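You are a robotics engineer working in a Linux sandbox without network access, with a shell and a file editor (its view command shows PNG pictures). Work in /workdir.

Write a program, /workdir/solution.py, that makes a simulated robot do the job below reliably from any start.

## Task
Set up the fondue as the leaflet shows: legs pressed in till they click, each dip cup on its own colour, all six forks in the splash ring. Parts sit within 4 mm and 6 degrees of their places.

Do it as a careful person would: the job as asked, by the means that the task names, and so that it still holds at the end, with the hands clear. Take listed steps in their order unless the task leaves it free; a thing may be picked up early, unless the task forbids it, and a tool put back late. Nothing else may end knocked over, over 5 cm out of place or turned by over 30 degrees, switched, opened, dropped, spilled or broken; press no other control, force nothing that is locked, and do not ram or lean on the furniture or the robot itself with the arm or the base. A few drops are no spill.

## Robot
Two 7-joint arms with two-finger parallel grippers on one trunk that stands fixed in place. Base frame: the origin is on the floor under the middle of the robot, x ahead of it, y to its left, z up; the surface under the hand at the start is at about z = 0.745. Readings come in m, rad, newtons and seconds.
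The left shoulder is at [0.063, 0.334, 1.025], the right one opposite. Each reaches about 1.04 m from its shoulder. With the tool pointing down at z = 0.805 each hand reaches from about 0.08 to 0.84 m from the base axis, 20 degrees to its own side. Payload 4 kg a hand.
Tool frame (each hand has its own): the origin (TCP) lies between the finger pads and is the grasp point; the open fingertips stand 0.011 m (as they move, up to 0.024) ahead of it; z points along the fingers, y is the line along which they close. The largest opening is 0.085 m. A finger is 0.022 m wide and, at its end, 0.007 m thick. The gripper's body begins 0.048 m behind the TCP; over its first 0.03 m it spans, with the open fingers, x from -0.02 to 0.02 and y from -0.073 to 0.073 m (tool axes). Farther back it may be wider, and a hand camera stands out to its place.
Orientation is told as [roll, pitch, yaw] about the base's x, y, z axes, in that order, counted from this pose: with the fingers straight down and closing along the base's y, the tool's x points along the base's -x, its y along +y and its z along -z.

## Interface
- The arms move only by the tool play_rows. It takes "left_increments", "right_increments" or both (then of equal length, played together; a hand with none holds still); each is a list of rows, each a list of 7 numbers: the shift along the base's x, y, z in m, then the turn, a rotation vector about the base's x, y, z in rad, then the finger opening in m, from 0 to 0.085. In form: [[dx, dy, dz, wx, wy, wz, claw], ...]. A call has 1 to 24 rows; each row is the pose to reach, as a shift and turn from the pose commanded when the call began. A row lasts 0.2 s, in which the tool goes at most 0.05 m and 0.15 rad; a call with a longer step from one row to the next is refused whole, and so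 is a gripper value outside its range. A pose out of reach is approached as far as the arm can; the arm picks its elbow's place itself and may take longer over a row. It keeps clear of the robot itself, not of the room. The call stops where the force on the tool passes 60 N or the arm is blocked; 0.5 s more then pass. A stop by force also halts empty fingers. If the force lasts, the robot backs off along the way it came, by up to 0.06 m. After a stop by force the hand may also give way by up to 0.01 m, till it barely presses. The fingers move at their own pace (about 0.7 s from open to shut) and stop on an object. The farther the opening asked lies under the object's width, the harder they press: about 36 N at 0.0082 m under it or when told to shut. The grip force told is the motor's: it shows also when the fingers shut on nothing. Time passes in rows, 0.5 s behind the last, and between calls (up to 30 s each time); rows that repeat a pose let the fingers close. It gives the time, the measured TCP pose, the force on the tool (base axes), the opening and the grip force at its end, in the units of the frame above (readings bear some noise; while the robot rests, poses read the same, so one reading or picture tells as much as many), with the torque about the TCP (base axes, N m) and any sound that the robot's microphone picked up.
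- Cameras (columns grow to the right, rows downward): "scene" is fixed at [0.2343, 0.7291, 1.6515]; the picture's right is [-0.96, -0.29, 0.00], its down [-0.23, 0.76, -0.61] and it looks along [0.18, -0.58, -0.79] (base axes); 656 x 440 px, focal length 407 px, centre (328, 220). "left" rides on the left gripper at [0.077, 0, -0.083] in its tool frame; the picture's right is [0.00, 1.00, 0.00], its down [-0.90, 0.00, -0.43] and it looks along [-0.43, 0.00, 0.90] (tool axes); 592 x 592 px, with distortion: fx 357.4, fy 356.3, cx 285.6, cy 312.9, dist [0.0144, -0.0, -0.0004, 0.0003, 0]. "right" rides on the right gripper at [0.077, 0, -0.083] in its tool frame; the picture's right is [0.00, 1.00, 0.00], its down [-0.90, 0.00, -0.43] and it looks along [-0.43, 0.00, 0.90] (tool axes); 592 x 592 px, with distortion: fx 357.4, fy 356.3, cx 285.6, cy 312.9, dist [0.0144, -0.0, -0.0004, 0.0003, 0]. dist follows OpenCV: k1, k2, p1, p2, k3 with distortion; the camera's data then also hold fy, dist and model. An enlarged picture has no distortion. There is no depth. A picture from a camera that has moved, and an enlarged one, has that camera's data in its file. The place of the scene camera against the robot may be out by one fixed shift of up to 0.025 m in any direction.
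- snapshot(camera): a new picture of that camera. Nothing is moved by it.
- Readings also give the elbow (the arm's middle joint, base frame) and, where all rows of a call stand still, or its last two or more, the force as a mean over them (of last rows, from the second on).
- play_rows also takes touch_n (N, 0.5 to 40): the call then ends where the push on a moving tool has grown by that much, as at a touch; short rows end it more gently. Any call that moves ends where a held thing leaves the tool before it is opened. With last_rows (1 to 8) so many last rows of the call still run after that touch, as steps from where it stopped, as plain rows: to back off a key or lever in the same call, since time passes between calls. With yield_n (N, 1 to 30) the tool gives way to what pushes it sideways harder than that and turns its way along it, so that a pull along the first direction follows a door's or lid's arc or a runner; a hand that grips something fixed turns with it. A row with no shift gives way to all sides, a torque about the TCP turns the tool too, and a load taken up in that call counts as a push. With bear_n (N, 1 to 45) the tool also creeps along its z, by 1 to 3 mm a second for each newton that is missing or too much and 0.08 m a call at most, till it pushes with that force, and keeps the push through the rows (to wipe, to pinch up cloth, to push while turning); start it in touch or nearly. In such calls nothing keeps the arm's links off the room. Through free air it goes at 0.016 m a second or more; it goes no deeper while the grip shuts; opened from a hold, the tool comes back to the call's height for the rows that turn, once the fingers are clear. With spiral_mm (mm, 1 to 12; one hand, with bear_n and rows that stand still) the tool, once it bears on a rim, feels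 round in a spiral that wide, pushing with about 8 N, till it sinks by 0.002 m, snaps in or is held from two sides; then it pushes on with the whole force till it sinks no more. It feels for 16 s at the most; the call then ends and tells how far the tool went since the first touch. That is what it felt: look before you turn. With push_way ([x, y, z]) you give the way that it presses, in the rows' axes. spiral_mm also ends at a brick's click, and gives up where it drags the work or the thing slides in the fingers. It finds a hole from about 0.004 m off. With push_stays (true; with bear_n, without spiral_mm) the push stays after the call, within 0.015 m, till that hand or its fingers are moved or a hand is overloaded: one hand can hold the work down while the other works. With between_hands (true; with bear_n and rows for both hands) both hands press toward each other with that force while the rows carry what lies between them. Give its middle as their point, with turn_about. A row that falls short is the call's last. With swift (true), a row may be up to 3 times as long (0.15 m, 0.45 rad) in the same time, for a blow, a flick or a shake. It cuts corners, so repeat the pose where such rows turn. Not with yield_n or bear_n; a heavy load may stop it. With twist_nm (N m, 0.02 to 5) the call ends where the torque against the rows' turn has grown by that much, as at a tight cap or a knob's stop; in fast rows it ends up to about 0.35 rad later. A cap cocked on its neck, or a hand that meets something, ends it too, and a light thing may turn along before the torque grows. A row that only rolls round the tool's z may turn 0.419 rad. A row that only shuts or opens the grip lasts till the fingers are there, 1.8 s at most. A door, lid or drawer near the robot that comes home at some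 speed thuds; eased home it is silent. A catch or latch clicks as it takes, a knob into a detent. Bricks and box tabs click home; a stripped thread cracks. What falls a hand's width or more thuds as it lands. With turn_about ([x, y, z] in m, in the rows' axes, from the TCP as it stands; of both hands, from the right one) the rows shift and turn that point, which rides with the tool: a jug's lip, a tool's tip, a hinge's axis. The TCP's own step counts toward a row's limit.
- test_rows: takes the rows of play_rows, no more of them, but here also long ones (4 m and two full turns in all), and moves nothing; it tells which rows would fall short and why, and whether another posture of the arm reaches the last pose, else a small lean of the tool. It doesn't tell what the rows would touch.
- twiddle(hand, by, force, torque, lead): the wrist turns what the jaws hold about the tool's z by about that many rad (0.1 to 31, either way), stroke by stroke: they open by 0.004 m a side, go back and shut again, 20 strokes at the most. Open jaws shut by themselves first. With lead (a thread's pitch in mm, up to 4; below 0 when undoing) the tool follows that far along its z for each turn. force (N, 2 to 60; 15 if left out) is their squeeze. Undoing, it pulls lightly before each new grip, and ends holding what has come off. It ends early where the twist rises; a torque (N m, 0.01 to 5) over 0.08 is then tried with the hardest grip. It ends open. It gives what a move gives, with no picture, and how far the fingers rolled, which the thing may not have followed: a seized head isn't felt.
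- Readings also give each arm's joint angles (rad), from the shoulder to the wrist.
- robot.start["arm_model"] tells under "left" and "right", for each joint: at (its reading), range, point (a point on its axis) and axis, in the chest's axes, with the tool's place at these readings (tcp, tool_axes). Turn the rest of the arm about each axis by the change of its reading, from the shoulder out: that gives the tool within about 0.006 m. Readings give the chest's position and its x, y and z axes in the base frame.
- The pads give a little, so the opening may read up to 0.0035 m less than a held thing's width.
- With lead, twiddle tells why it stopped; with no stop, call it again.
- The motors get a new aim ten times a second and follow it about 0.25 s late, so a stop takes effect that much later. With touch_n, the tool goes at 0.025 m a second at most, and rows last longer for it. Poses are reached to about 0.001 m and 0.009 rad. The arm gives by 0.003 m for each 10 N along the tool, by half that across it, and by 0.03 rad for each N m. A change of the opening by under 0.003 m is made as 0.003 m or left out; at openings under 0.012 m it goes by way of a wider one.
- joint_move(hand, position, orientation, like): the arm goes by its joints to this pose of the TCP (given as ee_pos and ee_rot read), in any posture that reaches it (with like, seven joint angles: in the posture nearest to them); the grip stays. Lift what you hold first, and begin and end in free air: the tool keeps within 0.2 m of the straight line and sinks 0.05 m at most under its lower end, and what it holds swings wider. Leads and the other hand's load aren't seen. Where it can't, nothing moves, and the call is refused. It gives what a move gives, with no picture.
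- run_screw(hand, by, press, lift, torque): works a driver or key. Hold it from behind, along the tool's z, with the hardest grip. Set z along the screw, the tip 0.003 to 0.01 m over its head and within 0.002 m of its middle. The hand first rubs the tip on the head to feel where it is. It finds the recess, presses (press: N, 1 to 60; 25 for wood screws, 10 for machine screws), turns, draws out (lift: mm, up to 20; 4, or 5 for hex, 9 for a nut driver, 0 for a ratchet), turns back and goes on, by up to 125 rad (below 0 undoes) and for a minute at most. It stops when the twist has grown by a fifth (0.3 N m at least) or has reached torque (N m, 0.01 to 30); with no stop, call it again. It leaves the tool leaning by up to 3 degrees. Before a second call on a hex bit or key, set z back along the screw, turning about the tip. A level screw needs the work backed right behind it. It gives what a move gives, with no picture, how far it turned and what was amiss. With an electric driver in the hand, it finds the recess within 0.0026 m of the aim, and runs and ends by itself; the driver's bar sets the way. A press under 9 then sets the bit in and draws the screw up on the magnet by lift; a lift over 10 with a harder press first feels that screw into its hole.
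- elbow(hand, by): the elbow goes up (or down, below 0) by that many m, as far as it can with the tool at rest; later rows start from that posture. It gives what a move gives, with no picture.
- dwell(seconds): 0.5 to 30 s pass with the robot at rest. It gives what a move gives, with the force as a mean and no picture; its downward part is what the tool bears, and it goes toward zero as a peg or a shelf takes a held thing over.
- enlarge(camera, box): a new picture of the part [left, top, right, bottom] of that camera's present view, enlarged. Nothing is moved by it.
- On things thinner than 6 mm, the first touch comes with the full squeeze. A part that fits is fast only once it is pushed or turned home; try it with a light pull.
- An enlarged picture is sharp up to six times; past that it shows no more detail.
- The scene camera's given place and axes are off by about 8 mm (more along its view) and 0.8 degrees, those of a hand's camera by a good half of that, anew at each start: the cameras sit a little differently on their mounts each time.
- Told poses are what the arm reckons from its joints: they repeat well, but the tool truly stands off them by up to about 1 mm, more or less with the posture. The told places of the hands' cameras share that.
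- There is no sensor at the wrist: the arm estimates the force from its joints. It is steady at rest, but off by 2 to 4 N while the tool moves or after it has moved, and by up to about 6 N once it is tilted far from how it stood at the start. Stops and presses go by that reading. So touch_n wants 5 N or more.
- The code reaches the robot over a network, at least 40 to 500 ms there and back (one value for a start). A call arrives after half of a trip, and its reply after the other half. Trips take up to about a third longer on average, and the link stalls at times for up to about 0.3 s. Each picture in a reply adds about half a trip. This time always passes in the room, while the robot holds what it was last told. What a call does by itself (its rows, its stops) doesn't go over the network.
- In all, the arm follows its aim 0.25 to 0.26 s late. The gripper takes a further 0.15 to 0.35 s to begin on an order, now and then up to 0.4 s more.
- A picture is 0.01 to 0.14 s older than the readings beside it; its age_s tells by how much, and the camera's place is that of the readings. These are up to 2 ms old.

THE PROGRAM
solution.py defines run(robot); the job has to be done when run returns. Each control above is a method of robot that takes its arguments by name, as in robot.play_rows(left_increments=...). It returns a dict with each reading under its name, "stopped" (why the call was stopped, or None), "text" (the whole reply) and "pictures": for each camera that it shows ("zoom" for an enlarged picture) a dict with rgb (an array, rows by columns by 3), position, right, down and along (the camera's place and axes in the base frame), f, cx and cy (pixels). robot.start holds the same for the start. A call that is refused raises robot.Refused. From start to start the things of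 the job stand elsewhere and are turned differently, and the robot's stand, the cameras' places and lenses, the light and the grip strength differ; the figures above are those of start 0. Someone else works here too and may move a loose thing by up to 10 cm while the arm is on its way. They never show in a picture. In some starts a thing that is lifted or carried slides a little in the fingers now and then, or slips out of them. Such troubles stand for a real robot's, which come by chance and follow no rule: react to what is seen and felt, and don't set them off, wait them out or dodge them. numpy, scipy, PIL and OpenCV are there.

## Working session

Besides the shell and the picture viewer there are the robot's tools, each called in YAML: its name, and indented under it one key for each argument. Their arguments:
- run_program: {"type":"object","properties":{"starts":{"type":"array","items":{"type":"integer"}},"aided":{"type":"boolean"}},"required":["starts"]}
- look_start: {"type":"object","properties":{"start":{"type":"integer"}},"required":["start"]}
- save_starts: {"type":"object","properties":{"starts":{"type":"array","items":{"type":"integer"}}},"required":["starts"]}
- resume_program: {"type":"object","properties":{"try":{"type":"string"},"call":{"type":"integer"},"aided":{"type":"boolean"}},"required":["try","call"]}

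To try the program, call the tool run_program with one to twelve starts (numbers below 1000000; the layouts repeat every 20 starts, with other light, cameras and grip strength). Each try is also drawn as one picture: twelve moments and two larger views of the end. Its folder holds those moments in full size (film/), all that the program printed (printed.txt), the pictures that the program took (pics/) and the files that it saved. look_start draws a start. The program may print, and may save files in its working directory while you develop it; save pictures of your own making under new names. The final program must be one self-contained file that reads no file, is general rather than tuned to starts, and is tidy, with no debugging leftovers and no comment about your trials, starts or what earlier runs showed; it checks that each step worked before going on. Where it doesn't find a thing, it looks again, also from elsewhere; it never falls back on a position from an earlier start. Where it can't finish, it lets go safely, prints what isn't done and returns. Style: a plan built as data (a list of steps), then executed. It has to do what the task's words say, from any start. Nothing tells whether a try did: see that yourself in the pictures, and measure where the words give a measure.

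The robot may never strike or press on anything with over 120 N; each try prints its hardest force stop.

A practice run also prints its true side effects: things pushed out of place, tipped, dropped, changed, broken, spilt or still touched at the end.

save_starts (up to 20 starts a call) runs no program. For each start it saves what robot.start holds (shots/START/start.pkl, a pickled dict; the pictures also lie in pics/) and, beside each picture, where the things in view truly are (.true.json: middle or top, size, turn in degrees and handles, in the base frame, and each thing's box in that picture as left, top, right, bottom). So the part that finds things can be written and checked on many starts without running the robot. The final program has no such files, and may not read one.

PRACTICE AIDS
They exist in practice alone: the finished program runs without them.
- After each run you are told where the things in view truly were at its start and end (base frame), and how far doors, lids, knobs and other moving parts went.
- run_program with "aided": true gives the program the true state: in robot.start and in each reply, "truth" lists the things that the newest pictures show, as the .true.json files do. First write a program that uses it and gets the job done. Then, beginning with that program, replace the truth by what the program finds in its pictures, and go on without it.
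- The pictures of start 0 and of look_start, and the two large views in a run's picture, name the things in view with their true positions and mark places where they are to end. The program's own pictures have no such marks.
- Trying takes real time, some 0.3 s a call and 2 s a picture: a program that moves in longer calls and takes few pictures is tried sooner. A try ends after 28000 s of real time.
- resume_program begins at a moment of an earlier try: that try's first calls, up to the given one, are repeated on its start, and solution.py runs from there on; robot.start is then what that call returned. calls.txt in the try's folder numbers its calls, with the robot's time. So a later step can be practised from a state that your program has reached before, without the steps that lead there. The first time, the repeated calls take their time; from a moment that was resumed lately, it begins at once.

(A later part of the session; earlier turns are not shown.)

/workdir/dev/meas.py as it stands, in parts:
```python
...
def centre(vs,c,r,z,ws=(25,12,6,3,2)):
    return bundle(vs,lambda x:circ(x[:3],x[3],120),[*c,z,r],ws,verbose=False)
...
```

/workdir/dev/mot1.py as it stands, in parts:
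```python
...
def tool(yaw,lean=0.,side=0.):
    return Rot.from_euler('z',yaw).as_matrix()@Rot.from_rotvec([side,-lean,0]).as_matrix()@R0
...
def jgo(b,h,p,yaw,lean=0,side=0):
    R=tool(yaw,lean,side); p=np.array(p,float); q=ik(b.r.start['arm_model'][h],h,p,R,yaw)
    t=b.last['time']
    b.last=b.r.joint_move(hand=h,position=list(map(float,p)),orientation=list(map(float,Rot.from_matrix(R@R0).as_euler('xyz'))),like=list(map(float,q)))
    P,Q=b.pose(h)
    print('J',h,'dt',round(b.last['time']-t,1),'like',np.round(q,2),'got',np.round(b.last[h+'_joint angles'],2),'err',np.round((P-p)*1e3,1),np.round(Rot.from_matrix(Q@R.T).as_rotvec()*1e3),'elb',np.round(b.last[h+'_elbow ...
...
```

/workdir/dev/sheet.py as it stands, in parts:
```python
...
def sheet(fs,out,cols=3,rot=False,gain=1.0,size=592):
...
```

View /tmp/a.png

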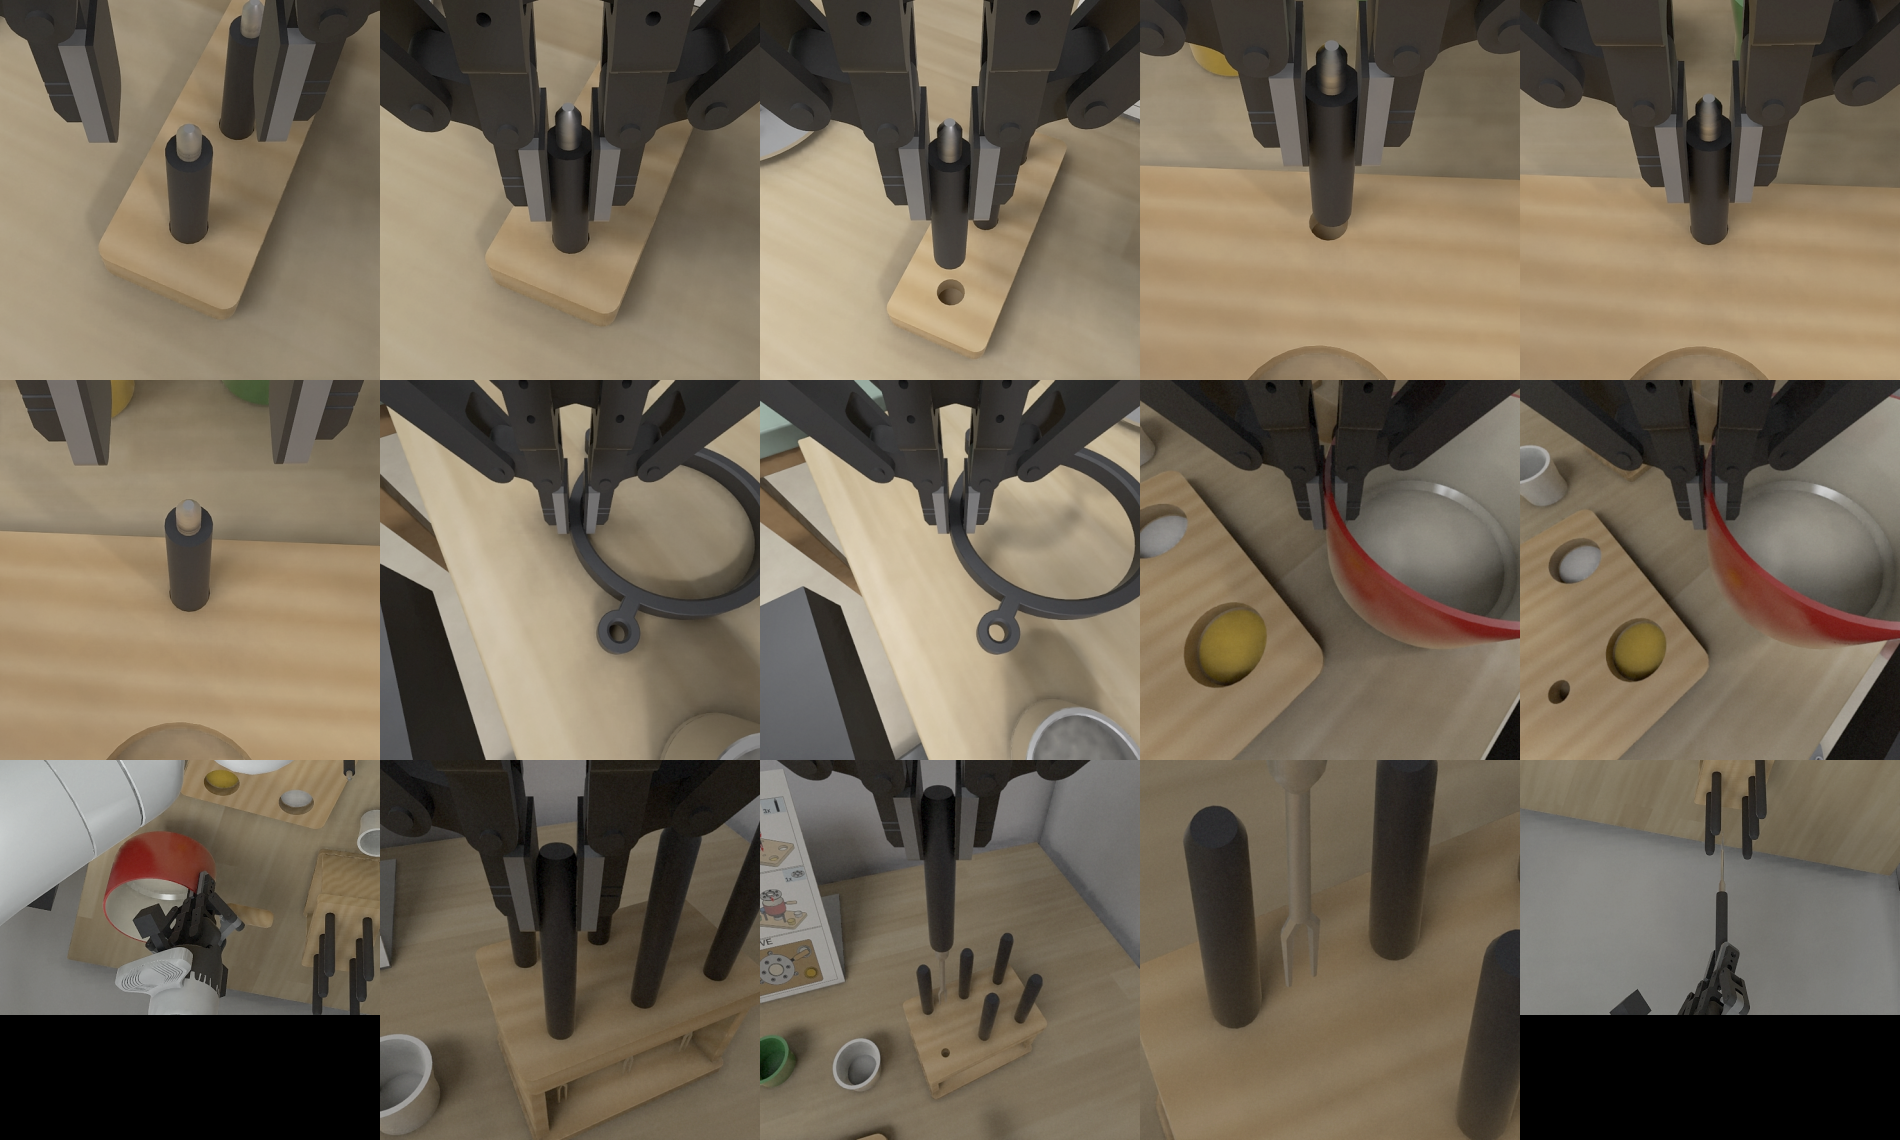

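```bash
cd /workdir
cat > dev/p1_base.py <<'E'
"""Set up the fondue set as its leaflet shows.

The hand cameras are first calibrated on the board and the table is surveyed. Each part
is then found by fitting its known edges to the pictures, measured again in the hand,
lowered into its seat by feel and checked by eye.
"""
from dataclasses import dataclass, field

import cv2
import numpy as np
from scipy.ndimage import maximum_filter
from scipy.spatial.transform import Rotation

MM = 0.001
DEG = np.pi / 180
UP = np.array([0.0, 0.0, 1.0])
TABLE = 0.745


class Failed(Exception):
    """A step did not work out."""


# ---------------------------------------------------------------- poses (4 x 4 matrices)

def frame(position=(0, 0, 0), axes=np.eye(3)):
    pose = np.eye(4)
    pose[:3, :3], pose[:3, 3] = axes, position
    return pose


def turn(vector):
    return Rotation.from_rotvec(vector).as_matrix()


def upright(x, y, z, yaw=0.0):
    c, s = np.cos(yaw), np.sin(yaw)
    return frame((x, y, z), [[c, -s, 0], [s, c, 0], [0, 0, 1]])


def raised(pose, height):
    return frame((0, 0, height)) @ pose


def carry(pose, points):
    return np.asarray(points) @ pose[:3, :3].T + pose[:3, 3]


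def inverse(pose):
    return frame(-pose[:3, :3].T @ pose[:3, 3], pose[:3, :3].T)


def nudge(pose, change, pivot):
    """Shift a pose by change[:3] and turn it by change[3:] about the pivot frame's origin and axes."""
    return pivot @ frame(change[:3], turn(change[3:])) @ inverse(pivot) @ pose


def difference(pose, start):
    """The shift and the rotation vector that lead from start to pose."""
    return pose[:3, 3] - start[:3, 3], Rotation.from_matrix(pose[:3, :3] @ start[:3, :3].T).as_rotvec()


def gap(a, b):
    return np.linalg.norm(a[:2, 3] - b[:2, 3])


def yaw_of(pose):
    return np.arctan2(pose[1, 0], pose[0, 0])


def tilt_of(pose):
    return np.arccos(np.clip(pose[2, 2], -1, 1))


def wrap(angle, period=2 * np.pi):
    return (angle + period / 2) % period - period / 2


def unit(vectors):
    return vectors / np.maximum(np.linalg.norm(vectors, axis=-1, keepdims=True), 1e-12)


def around(count, radius, first=0.0):
    angles = first + 2 * np.pi * np.arange(count) / count
    return list(zip(radius * np.cos(angles), radius * np.sin(angles)))


# ---------------------------------------------------------------- the hand

FINGERS_DOWN = np.diag([-1.0, 1.0, -1.0])
CAMERA = frame((0.077, 0, -0.083), unit(np.array([[0, 1, 0], [-0.903, 0, -0.43], [-0.43, 0, 0.903]])).T)
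WIDEST = 0.085


def hand_axes(yaw, lean=0.0):
    """Fingers down, turned by yaw, then leant about their closing line toward the camera's side."""
    return turn(yaw * UP) @ turn((0, -lean, 0)) @ FINGERS_DOWN


def fingertip(opening):
    """How far the fingertips stand ahead of the TCP: they swing on links."""
    link = 0.0575
    return link * np.sqrt(1 - (opening / 2 / link - 0.1) ** 2) - 0.0332


def finger_blocks(opening):
    """Convex blocks round the two fingers and their links, as points in the tool frame."""
    pad, tip = opening / 2, fingertip(opening)
    finger = [(0.011, pad, pad + 0.007, tip), (0.011, pad, pad + 0.012, tip - 0.008),
              (0.011, pad, pad + 0.016, tip - 0.022), (0.011, pad, pad + 0.019, tip - 0.038)]
    links = [(0.014, pad + 0.006, pad + 0.022, tip - 0.028), (0.020, pad, pad + 0.036, tip - 0.048),
             (0.020, 0.004, 0.070, -0.066)]
    return [np.array([(sx * x, side * y, z) for x, inner, outer, z in slices
                      for y in (inner, outer) for sx in (-1, 0, 1)])
            for slices in (finger, links) for side in (-1, 1)]


def hand_points(opening):
    """Points on the outside of the fingers, the gripper's body and the camera."""
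    body = [(x, y, -0.08) for x, y in around(8, 0.045)]
    camera = [(x, y, z) for x, z in ((0.058, -0.072), (0.092, -0.062), (0.105, -0.09)) for y in (-0.02, 0, 0.02)]
    return np.vstack(finger_blocks(opening) + [body, camera])


E
cat > dev/p2_parts.py <<'E'
# ---------------------------------------------------------------- the parts

WHOLE, NEAR, FAR = "whole", "near", "far"


@dataclass
class Shape:
    """The edges by which a thing is seen, in mm, in its own frame (origin under its axis)."""
    circles: list = field(default_factory=list)  # x, y, z, radius, the half that shows
    rods: list = field(default_factory=list)     # one end, other end, radius
    lines: list = field(default_factory=list)    # one end, other end

    def outline(self, eyes, density=1.0):
        """Edge points and their directions (eyes x points x 3) as seen from each of the eyes."""
        eyes = np.atleast_2d(eyes) / MM
        points, ways = [], []
        for x, y, z, radius, half in self.circles:
            count = max(6, int(density * min(16 + 1.6 * radius, 90) * (1 if half == WHOLE else 0.5)))
            bearing = np.arctan2(eyes[:, 1] - y, eyes[:, 0] - x)[:, None] + (np.pi if half == FAR else 0)
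            spread = np.pi * (1 - 1 / count) if half == WHOLE else 1.3
            angles = bearing + np.linspace(-spread, spread, count)
            cos, sin = np.cos(angles), np.sin(angles)
            points.append(np.stack([x + radius * cos, y + radius * sin, z + 0 * cos], -1))
            ways.append(np.stack([-sin, cos, 0 * cos], -1))
        for start, end, radius in self.rods + [(*line, 0) for line in self.lines]:
            axis = np.subtract(end, start)
            count = max(3, int(density * min(np.linalg.norm(axis) / 2.5, 30)))
            middle = np.linspace(start, end, count)
            side = radius * unit(np.cross(axis, eyes - start))[:, None]
            for sign in (-1, 1) if radius else (1,):
                points.append(middle + sign * side)
                ways.append(np.broadcast_to(unit(axis), points[-1].shape))
        return np.concatenate(points, 1) * MM, np.concatenate(ways, 1)


@dataclass(frozen=True, eq=False)
class Kind:
    """A kind of part. Lengths are in mm, in the part's own frame."""
    shape: Shape
    bulk: list               # upright cylinders that enclose it: x, y, radius, bottom, top
    folds: int = 0           # in how many turns about its axis it looks the same; 0 if round
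    skin: tuple = (0, 0)     # radius and height of a circle that shows its colour
    width: float = 0         # across the grip
    grip: tuple = (0, 0)     # the lowest and highest level that the pads cover
    wall: float = 0          # radius of the wall that is pinched; 0 if it is taken across its middle
    bearings: tuple = tuple(range(0, 360, 15))  # where a finger may stand, in degrees
    entry: float = 13        # how far it sinks into its seat

    @property
    def top(self):
        return max(cylinder[4] for cylinder in self.bulk) * MM

    @property
    def radius(self):
        return max(np.hypot(x, y) + radius for x, y, radius, _, _ in self.bulk) * MM

    def blocks(self):
        return [MM * np.array([(x + dx, y + dy, z) for dx, dy in around(16, radius) for z in (bottom, top)])
                for x, y, radius, bottom, top in self.bulk]


def rims(*circles):
    return [(0, 0, z, radius, half) for z, radius, half in circles]


BOARD_TOP = 21
CUP_SEATS = [(122, 50), (-122, 50), (122, -50), (-122, -50)]
LEG_SEATS = around(3, 76, 90 * DEG)
SLEEVES = around(6, 46)
HOLLOWS = [(0, 0, 29.7)] + [(x, y, 22.7) for x, y in CUP_SEATS] + [(x, y, 7.3) for x, y in LEG_SEATS]

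HOLLOW = Shape(rims((BOARD_TOP, 22.7, WHOLE)))
BOARD = Kind(
    Shape([(x, y, BOARD_TOP, radius, WHOLE) for x, y, radius in HOLLOWS],
          lines=[((-148, y, BOARD_TOP), (148, y, BOARD_TOP)) for y in (-98, 98)]
          + [((x, -86, BOARD_TOP), (x, 86, BOARD_TOP)) for x in (-160, 160)]),
    bulk=[(x, y, 30, 0, BOARD_TOP) for x in np.linspace(-134, 134, 9) for y in np.linspace(-72, 72, 5)], folds=1)
BURNER = Kind(
    Shape(rims((33.7, 28.7, WHOLE), (33.7, 26.5, WHOLE))),
    bulk=[(0, 0, 29, 0, 34)], skin=(27.6, 33.7), width=58, grip=(18, 34))
REGULATOR = Kind(
    Shape(rims((10, 29, FAR), (8, 29, NEAR), (20.6, 11.4, WHOLE), (20.6, 13.6, FAR))
          + [(x, y, 10.1, 2.95, WHOLE) for x, y in around(12, 21.6)]),
    bulk=[(0, 0, 29, 0, 10), (0, 0, 14, 10, 21)], folds=12, skin=(27, 10), width=28, grip=(11.8, 21), entry=7)
LEG = Kind(
    Shape(rims((69, 7, FAR), (1.5, 7, NEAR)), rods=[((0, 0, 14), (0, 0, 67), 7), ((0, 0, 73), (0, 0, 78), 3.5)]),
    bulk=[(0, 0, 7, 0, 82)], skin=(0, 45), width=14, grip=(40, 69), entry=10)
CUP = Kind(
    Shape(rims((40.2, 26.95, WHOLE), (40.2, 23.45, WHOLE))),
    bulk=[(0, 0, 27, 0, 40)], skin=(25.2, 40.2), width=54, grip=(25, 40))
POT_RING = Kind(
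    Shape(rims((11.2, 60.1, FAR), (0.5, 60.1, NEAR), (0, 52, FAR), (9.8, 52, NEAR))
          + [(x, y, z, radius, half) for x, y in LEG_SEATS
             for z, radius, half in ((11.3, 9.5, FAR), (0, 9.5, NEAR), (11.3, 5.6, WHOLE))]),
    bulk=[(0, 0, 60, 0, 12)] + [(x, y, 9.5, 0, 12) for x, y in LEG_SEATS], folds=3, skin=(57, 11.3),
    width=8.5, grip=(2, 12), wall=56, bearings=tuple(lug + off for lug in (90, 210, 330) for off in (35, 60, 85)))
POT = Kind(
    Shape(rims((84.3, 65, WHOLE), (85, 67, WHOLE)), rods=[((86, 0, 68), (141, 0, 68), 11), ((70, 0, 68), (80, 0, 68), 7)]),
    bulk=[(0, 0, 67, 0, 85)] + [(x, 0, 13, 57, 79) for x in range(80, 140, 14)], folds=1, skin=(66, 84.7),
    width=3.5, grip=(53, 85), wall=65.5, bearings=tuple(range(30, 331, 15)), entry=8)
SPLASH_RING = Kind(
    Shape(rims((10, 68, WHOLE), (22.8, 25.75, WHOLE), (22.8, 28.3, FAR))
          + [(x, y, z, radius, WHOLE) for x, y in SLEEVES for z, radius in ((17.2, 4.5), (18.7, 5.9))]),
    bulk=[(0, 0, 68, 0, 10), (0, 0, 29, 10, 23)], folds=6, skin=(60, 10), width=57, grip=(12, 23),
    bearings=tuple(range(30, 360, 60)), entry=8)
FORK = Kind(
    Shape(rims((170, 5.2, WHOLE), (80, 7, NEAR)), rods=[((0, 0, 83), (0, 0, 163), 7)]),
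    bulk=[(0, 0, 7, 70, 170), (0, 0, 3, 0, 70)], skin=(0, 130), width=14, grip=(143, 170), entry=78)


E
cat > dev/p3_see.py <<'E'
# ---------------------------------------------------------------- seeing

def told_camera(picture):
    left, _, right = np.linalg.svd(np.array([picture["right"], picture["down"], picture["along"]]).T)
    return frame(picture["position"], left @ right)


class View:
    """A picture from a hand's camera, with the pose of that hand."""

    def __init__(self, picture, tool, mount, opening):
        self.tool, self.mount = tool, mount
        self.focal = np.array([picture["f"], picture.get("fy", picture["f"])])
        self.centre = np.array([picture["cx"], picture["cy"]])
        image = picture["rgb"].astype(np.float32)
        self.size = image.shape[1::-1]
        if "dist" in picture:
            lens = np.array([[self.focal[0], 0, self.centre[0]], [0, self.focal[1], self.centre[1]], [0, 0, 1]])
            maps = cv2.initUndistortRectifyMap(lens, np.asarray(picture["dist"]), None, lens, self.size, cv2.CV_32FC1)
            image = cv2.remap(image, *maps, cv2.INTER_CUBIC, borderMode=cv2.BORDER_REPLICATE)
        self.image = cv2.GaussianBlur(image, (0, 0), 0.7)
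        self.faint = 2.0 + 0.035 * float(np.percentile(self.image, 70))
        self.slopes = {}
        self.clear = np.ones(image.shape[:2], np.float32)
        self.hide([carry(tool, block) for block in finger_blocks(opening)])

    @property
    def camera(self):
        return self.tool @ self.mount

    def project(self, points, pose=np.eye(4)):
        seen = carry(inverse(self.camera) @ pose, points)
        return self.centre + self.focal * seen[..., :2] / np.maximum(seen[..., 2:], 0.01)

    def pixel_size(self, point):
        return max(carry(inverse(self.camera), point)[2], 0.05) / self.focal[0]

    def hide(self, blocks):
        """Leave out what lies behind these convex blocks."""
        for block in blocks:
            hull = cv2.convexHull(np.clip(self.project(block), -9999, 9999).astype(np.int32))
            cv2.fillConvexPoly(self.clear, hull, 0)
            cv2.polylines(self.clear, [hull], True, 0, 7)

    @staticmethod
    def sample(image, pixels):
        pixels = np.atleast_3d(pixels.T).T.astype(np.float32) if pixels.ndim < 3 else pixels.astype(np.float32)
        return cv2.remap(image, pixels, None, cv2.INTER_LINEAR)

    def shows(self, pixels):
        return self.sample(self.clear, pixels.reshape(1, -1, 2)).reshape(pixels.shape[:-1]) > 0.99

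    def colours(self, points):
        """The colours at those of the points that are in sight."""
        pixels = self.project(points).reshape(-1, 2)
        return self.sample(self.image, pixels[None])[0][self.shows(pixels)]

    def slope(self, blur):
        """The direction of the edges as a doubled angle, of length near 1 where they are plain."""
        if blur not in self.slopes:
            smooth = cv2.GaussianBlur(self.image, (0, 0), blur)
            scale = 2.5 * np.hypot(blur, 1) / 8
            dx, dy = (cv2.Sobel(smooth, cv2.CV_32F, *order, scale=scale) for order in ((1, 0), (0, 1)))
            xx, yy, xy = (dx * dx).mean(2), (dy * dy).mean(2), (dx * dy).mean(2)
            self.slopes[blur] = np.dstack([yy - xx, -2 * xy]) / (xx + yy + (2 * self.faint) ** 2)[..., None]
        return self.slopes[blur]

    def match(self, shape, poses, slack, density=0.5):
        """How well the shape's edges lie on edges of the picture, and how much of it shows, at each pose."""
        poses = (inverse(self.camera) @ poses).astype(np.float32)
        depth = np.clip(np.median(poses[:, 2, 3]), 0.08, 0.6)
        slope = self.slope(max(0.5, round(2 * slack * self.focal[0] / depth) / 2))
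        slope = np.dstack([slope * self.clear[..., None], self.clear])
        score, share = np.zeros((2, len(poses)))
        for first in range(0, len(poses), 2000):
            chunk = slice(first, first + 2000)
            axes, origins = poses[chunk, :3, :3].transpose(0, 2, 1), poses[chunk, None, :3, 3]
            points, ways = shape.outline(-(origins @ poses[chunk, :3, :3])[:, 0], density)
            points, ways = points.astype(np.float32) @ axes + origins, ways.astype(np.float32) @ axes
            rays = points[..., :2] / np.maximum(points[..., 2:], 0.01)
            du, dv = np.moveaxis(ways[..., :2] - rays * ways[..., 2:], -1, 0)
            found = self.sample(slope, self.centre + self.focal * rays)
            agree = (found[..., 0] * (du * du - dv * dv) + found[..., 1] * 2 * du * dv) / (du * du + dv * dv + 1e-9)
            score[chunk], share[chunk] = agree.mean(1), found[..., 2].mean(1)
        return score, share

    def edges(self, shape, pose, reach):
        """Look for an edge across each point of the shape's outline, within reach (m) of it.

        Gives the points in sight, the edges' pixels and normals, and which of them are plain.
        """
        points, ways = (part[0] for part in shape.outline(carry(inverse(pose), self.camera[:3, 3])))
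        pixels = self.project(points, pose)
        along = unit(self.project(points + 1e-4 * ways, pose) - pixels)
        across = along[:, ::-1] * (1, -1)
        span = np.ceil(2 * max(1.0, reach / self.pixel_size(carry(pose, points.mean(0))))) / 2
        steps = np.arange(-span - 1, span + 1.1, 0.5)
        line = pixels[:, None] + across[:, None] * steps[:, None]
        profile = np.mean([self.sample(self.image, line + side * along[:, None]) for side in (-1.2, 0, 1.2)], 0)
        change = np.sqrt(np.mean((profile[:, 2:] - profile[:, :-2]) ** 2, 2))
        before, middle, after = change[:, :-2], change[:, 1:-1], change[:, 2:]
        peaks = middle * (middle >= before) * (middle >= after) / (1 + (steps[2:-2] / span) ** 2)
        rows, best = np.arange(len(points)), peaks.argmax(1)
        before, middle, after = before[rows, best], middle[rows, best], after[rows, best]
        offset = steps[best + 2] + 0.25 * (before - after) / np.minimum(before - 2 * middle + after, -1e-6)
        plain = (peaks[rows, best] > 0) & (middle > 0.3 * self.faint)
        shown = self.shows(line[:, [0, -1]]).all(1)
        return points[shown], (pixels + across * offset[:, None])[shown], across[shown], plain[shown]


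def matches(views, shape, poses, slack, density=0.5):
    """The mean agreement over all that the views show of the shape, at each pose."""
    score, share = np.sum([view.match(shape, poses, slack, density) for view in views], 0)
    return score / np.maximum(share, 0.6)


def adjust(views, shape, pose_at, spread, reaches):
    """Find the numbers x that lay the shape, at pose_at(x), on the edges in the views.

    spread tells how far from zero each number is expected to lie. Gives x and the share of
    the outline in sight that lies on an edge.
    """
    x, spread = np.zeros(len(spread)), np.asarray(spread, float)
    for reach in reaches:
        pose = pose_at(x)
        sights = [(view, *view.edges(shape, pose, reach)) for view in views]
        if sum(plain.sum() for *_, plain in sights) < 12:
            return x, 0.0
        fine = np.concatenate([np.full(plain.sum(), max(0.35, 0.25 * reach / view.pixel_size(pose[:3, 3])))
                               for view, *_, plain in sights])

        def misses(x):
            pose = pose_at(x)
            return np.concatenate([((view.project(points, pose) - found) * across).sum(1)[plain]
                                   for view, points, found, across, plain in sights]) / fine

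        start, miss = x, misses(x)
        slopes = np.array([(misses(x + 1e-5 * step) - miss) * 1e5 for step in np.eye(len(x))]).T * spread
        for _ in range(6):
            weighted = slopes.T * 0.25 / (1 + (miss + slopes @ ((x - start) / spread)) ** 2)
            x = start - spread * np.linalg.solve(weighted @ slopes + np.eye(len(x)), weighted @ miss + start / spread)
    return x, float((np.abs(misses(x)) < 2).sum() / max(sum(len(plain) for *_, plain in sights), 30))


def fit(views, shape, pose, spread, pivot=None, reaches=(1.2 * MM, 0.7 * MM, 0.4 * MM, 0.4 * MM)):
    """Refine a pose by shifts and turns in the pivot frame. Gives it with its support."""
    pivot = frame(pose[:3, 3]) if pivot is None else pivot
    change, support = adjust(views, shape, lambda x: nudge(pose, x, pivot), spread, reaches)
    return nudge(pose, change, pivot), support


def variants(pose, pivot, spans, steps):
    """The pose nudged by every point of a grid: plus and minus spans, in steps."""
    ticks = [step * np.arange(-round(span / step), round(span / step) + 1) for span, step in zip(spans, steps)]
    changes = np.stack(np.meshgrid(*ticks, indexing="ij"), -1).reshape(-1, 6)
    moves = np.tile(np.eye(4), (len(changes), 1, 1))
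    moves[:, :3, :3], moves[:, :3, 3] = turn(changes[:, 3:]), changes[:, :3]
    return pivot @ moves @ (inverse(pivot) @ pose)


def best_near(views, shape, pose, spans, steps, pivot=None):
    poses = variants(pose, frame(pose[:3, 3]) if pivot is None else pivot, spans, steps)
    scores = matches(views, shape, poses, 0.6 * steps[0])
    return poses[scores.argmax()], scores.max()


def slide_to(views, shape, pose, span, step):
    return best_near(views, shape, pose, (span, span, 0, 0, 0, 0), (step, step, 1, 1, 1, 1))


def turn_to(views, kind, pose, span, slack):
    return best_near(views, kind.shape, pose, (0, 0, 0, 0, 0, span), (slack, 1, 1, 1, 1, slack / kind.radius))


def likely_places(views, shape, box, level, count):
    """The upright poses in the box (x0, x1, y0, y1) where a round shape matches best."""
    step = 3 * MM
    x, y = np.meshgrid(np.arange(box[0], box[1], step), np.arange(box[2], box[3], step), indexing="ij")
    poses = np.tile(upright(0, 0, level), (x.size, 1, 1))
    poses[:, 0, 3], poses[:, 1, 3] = x.ravel(), y.ravel()
    score, share = np.zeros((2, x.size))
    middle = shape.outline(UP)[0].mean((0, 1))
    for view in views:
        places = poses[:, :3, 3] + middle
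        pixels = view.project(places)
        steep = unit(view.camera[:3, 3] - places)[:, 2] > 0.55
        near = steep & (np.abs(pixels - np.divide(view.size, 2)) < np.multiply(view.size, 0.52)).all(1)
        if near.any():
            more, shown = view.match(shape, poses[near], 0.5 * step, 0.3)
            score[near] += more
            share[near] += shown
    score = (score / (share + 0.3)).reshape(x.shape)
    peaks = np.flatnonzero((score == maximum_filter(score, 9)) & (score > 0.1))
    return poses[peaks[np.argsort(-score.ravel()[peaks])[:count]]]


E
cat > /tmp/t.py <<'E'
import pickle,time,json,sys
for f in('p1_base','p2_parts','p3_see'): exec(open(f'dev/{f}.py').read())
np.set_printoptions(suppress=True,precision=2,linewidth=200)
M=pickle.load(open('dev/mount0.pkl','rb'))
def load(f,h,w):
    p=pickle.load(open(f,'rb')); c=told_camera(p); tool=c@inverse(CAMERA); tool[:3,3]=p['ee'][0]
    m=M[h]; return View(p,tool,CAMERA@frame(m[:3],turn(m[3:])),w)
def overlay(v,items):
    im=np.clip(255*(np.clip(v.image,0,255)/255)**.7,0,255); im[v.clear<1]*=(1,.8,1.); im[v.clear<1]+=(25,0,25); im=np.clip(im,0,255).astype(np.uint8)
    for shape,pose in items:
        P=shape.outline(carry(inverse(pose),v.camera[:3,3]))[0][0]
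        for u in v.project(P,pose):
            if abs(u).max()<2000: cv2.circle(im,tuple((u*16).astype(int)),16,(0,255,0),-1,cv2.LINE_AA,4)
    return im[:,:,::-1]
if __name__=='__main__':
  ims=[]
  R='runs/007_start0/'
  for n,h,w,k,p in (('leg_pre','L',.035,LEG,(.5115,.281,.748,0)),('leg_up','L',.0137,LEG,(.5118,.281,.808,0)),('leg_done','L',.035,LEG,(.4735,.0047,.7574,0)),
    ('ring_grip','L',.0087,POT_RING,(.3274,.3953,.745,0.01)),('pot_grip','R',.0034,POT,(.2985,-.242,.745,.02)),('fork_pre','R',.035,FORK,(.5235,-.2335,.757,0)),('fork_up','R',.0137,FORK,(.5235,-.2335,.956,0)),
    ('../006_start0/pot1','R',.085,POT,(.2985,-.242,.745,.02)),('../006_start0/reg1','L',.085,REGULATOR,(.391,.237,.745,.3))):
    v=load(R+n+'.pkl',h,w); t=time.time(); pose,s=slide_to([v],k.shape,upright(*p),.004,.0005)
    pose,sup=fit([v],k.shape,pose,[.003,.003,.001,1e-4,1e-4,.05 if k.folds else 1e-4]); print(n,round(s,2),round(sup,2),pose[:3,3]*1e3,yaw_of(pose)/DEG,time.time()-t); ims.append(overlay(v,[(k.shape,pose)]))
  sys.path.insert(0,'dev'); import sheet; sheet.sheet(ims,'/tmp/a.png',3,1,1,592)
E
cp /tmp/t.py dev/tv.py; python3 dev/tv.py
```

```text
leg_pre 0.68 0.73 [511.15 280.83 747.65] -4.972518236719962e-07 0.042067766189575195
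leg_up 0.48 0.6 [509.92 280.01 807.74] 1.047247733887766e-07 0.03738594055175781
leg_done 0.55 0.65 [472.7    4.93 755.16] -1.7834030060178586e-07 0.03433966636657715
ring_grip 0.38 0.89 [328.18 396.58 745.13] 1.9079847707487263 0.04035353660583496
pot_grip 0.1 0.33 [ 298.93 -241.39  745.15] 1.1459063492721049 0.03450894355773926
fork_pre 0.54 0.66 [ 526.46 -232.54  754.08] 1.0907236860876678e-06 0.03190016746520996
fork_up 0.68 0.55 [ 525.15 -232.28  955.32] 1.1717599139302413e-06 0.03235054016113281
../006_start0/pot1 0.49 0.65 [ 299.33 -240.95  744.47] 1.12084257298853 0.03789043426513672
../006_start0/reg1 0.83 0.79 [391.96 236.78 744.45] 17.659658081894015 0.04332256317138672
```

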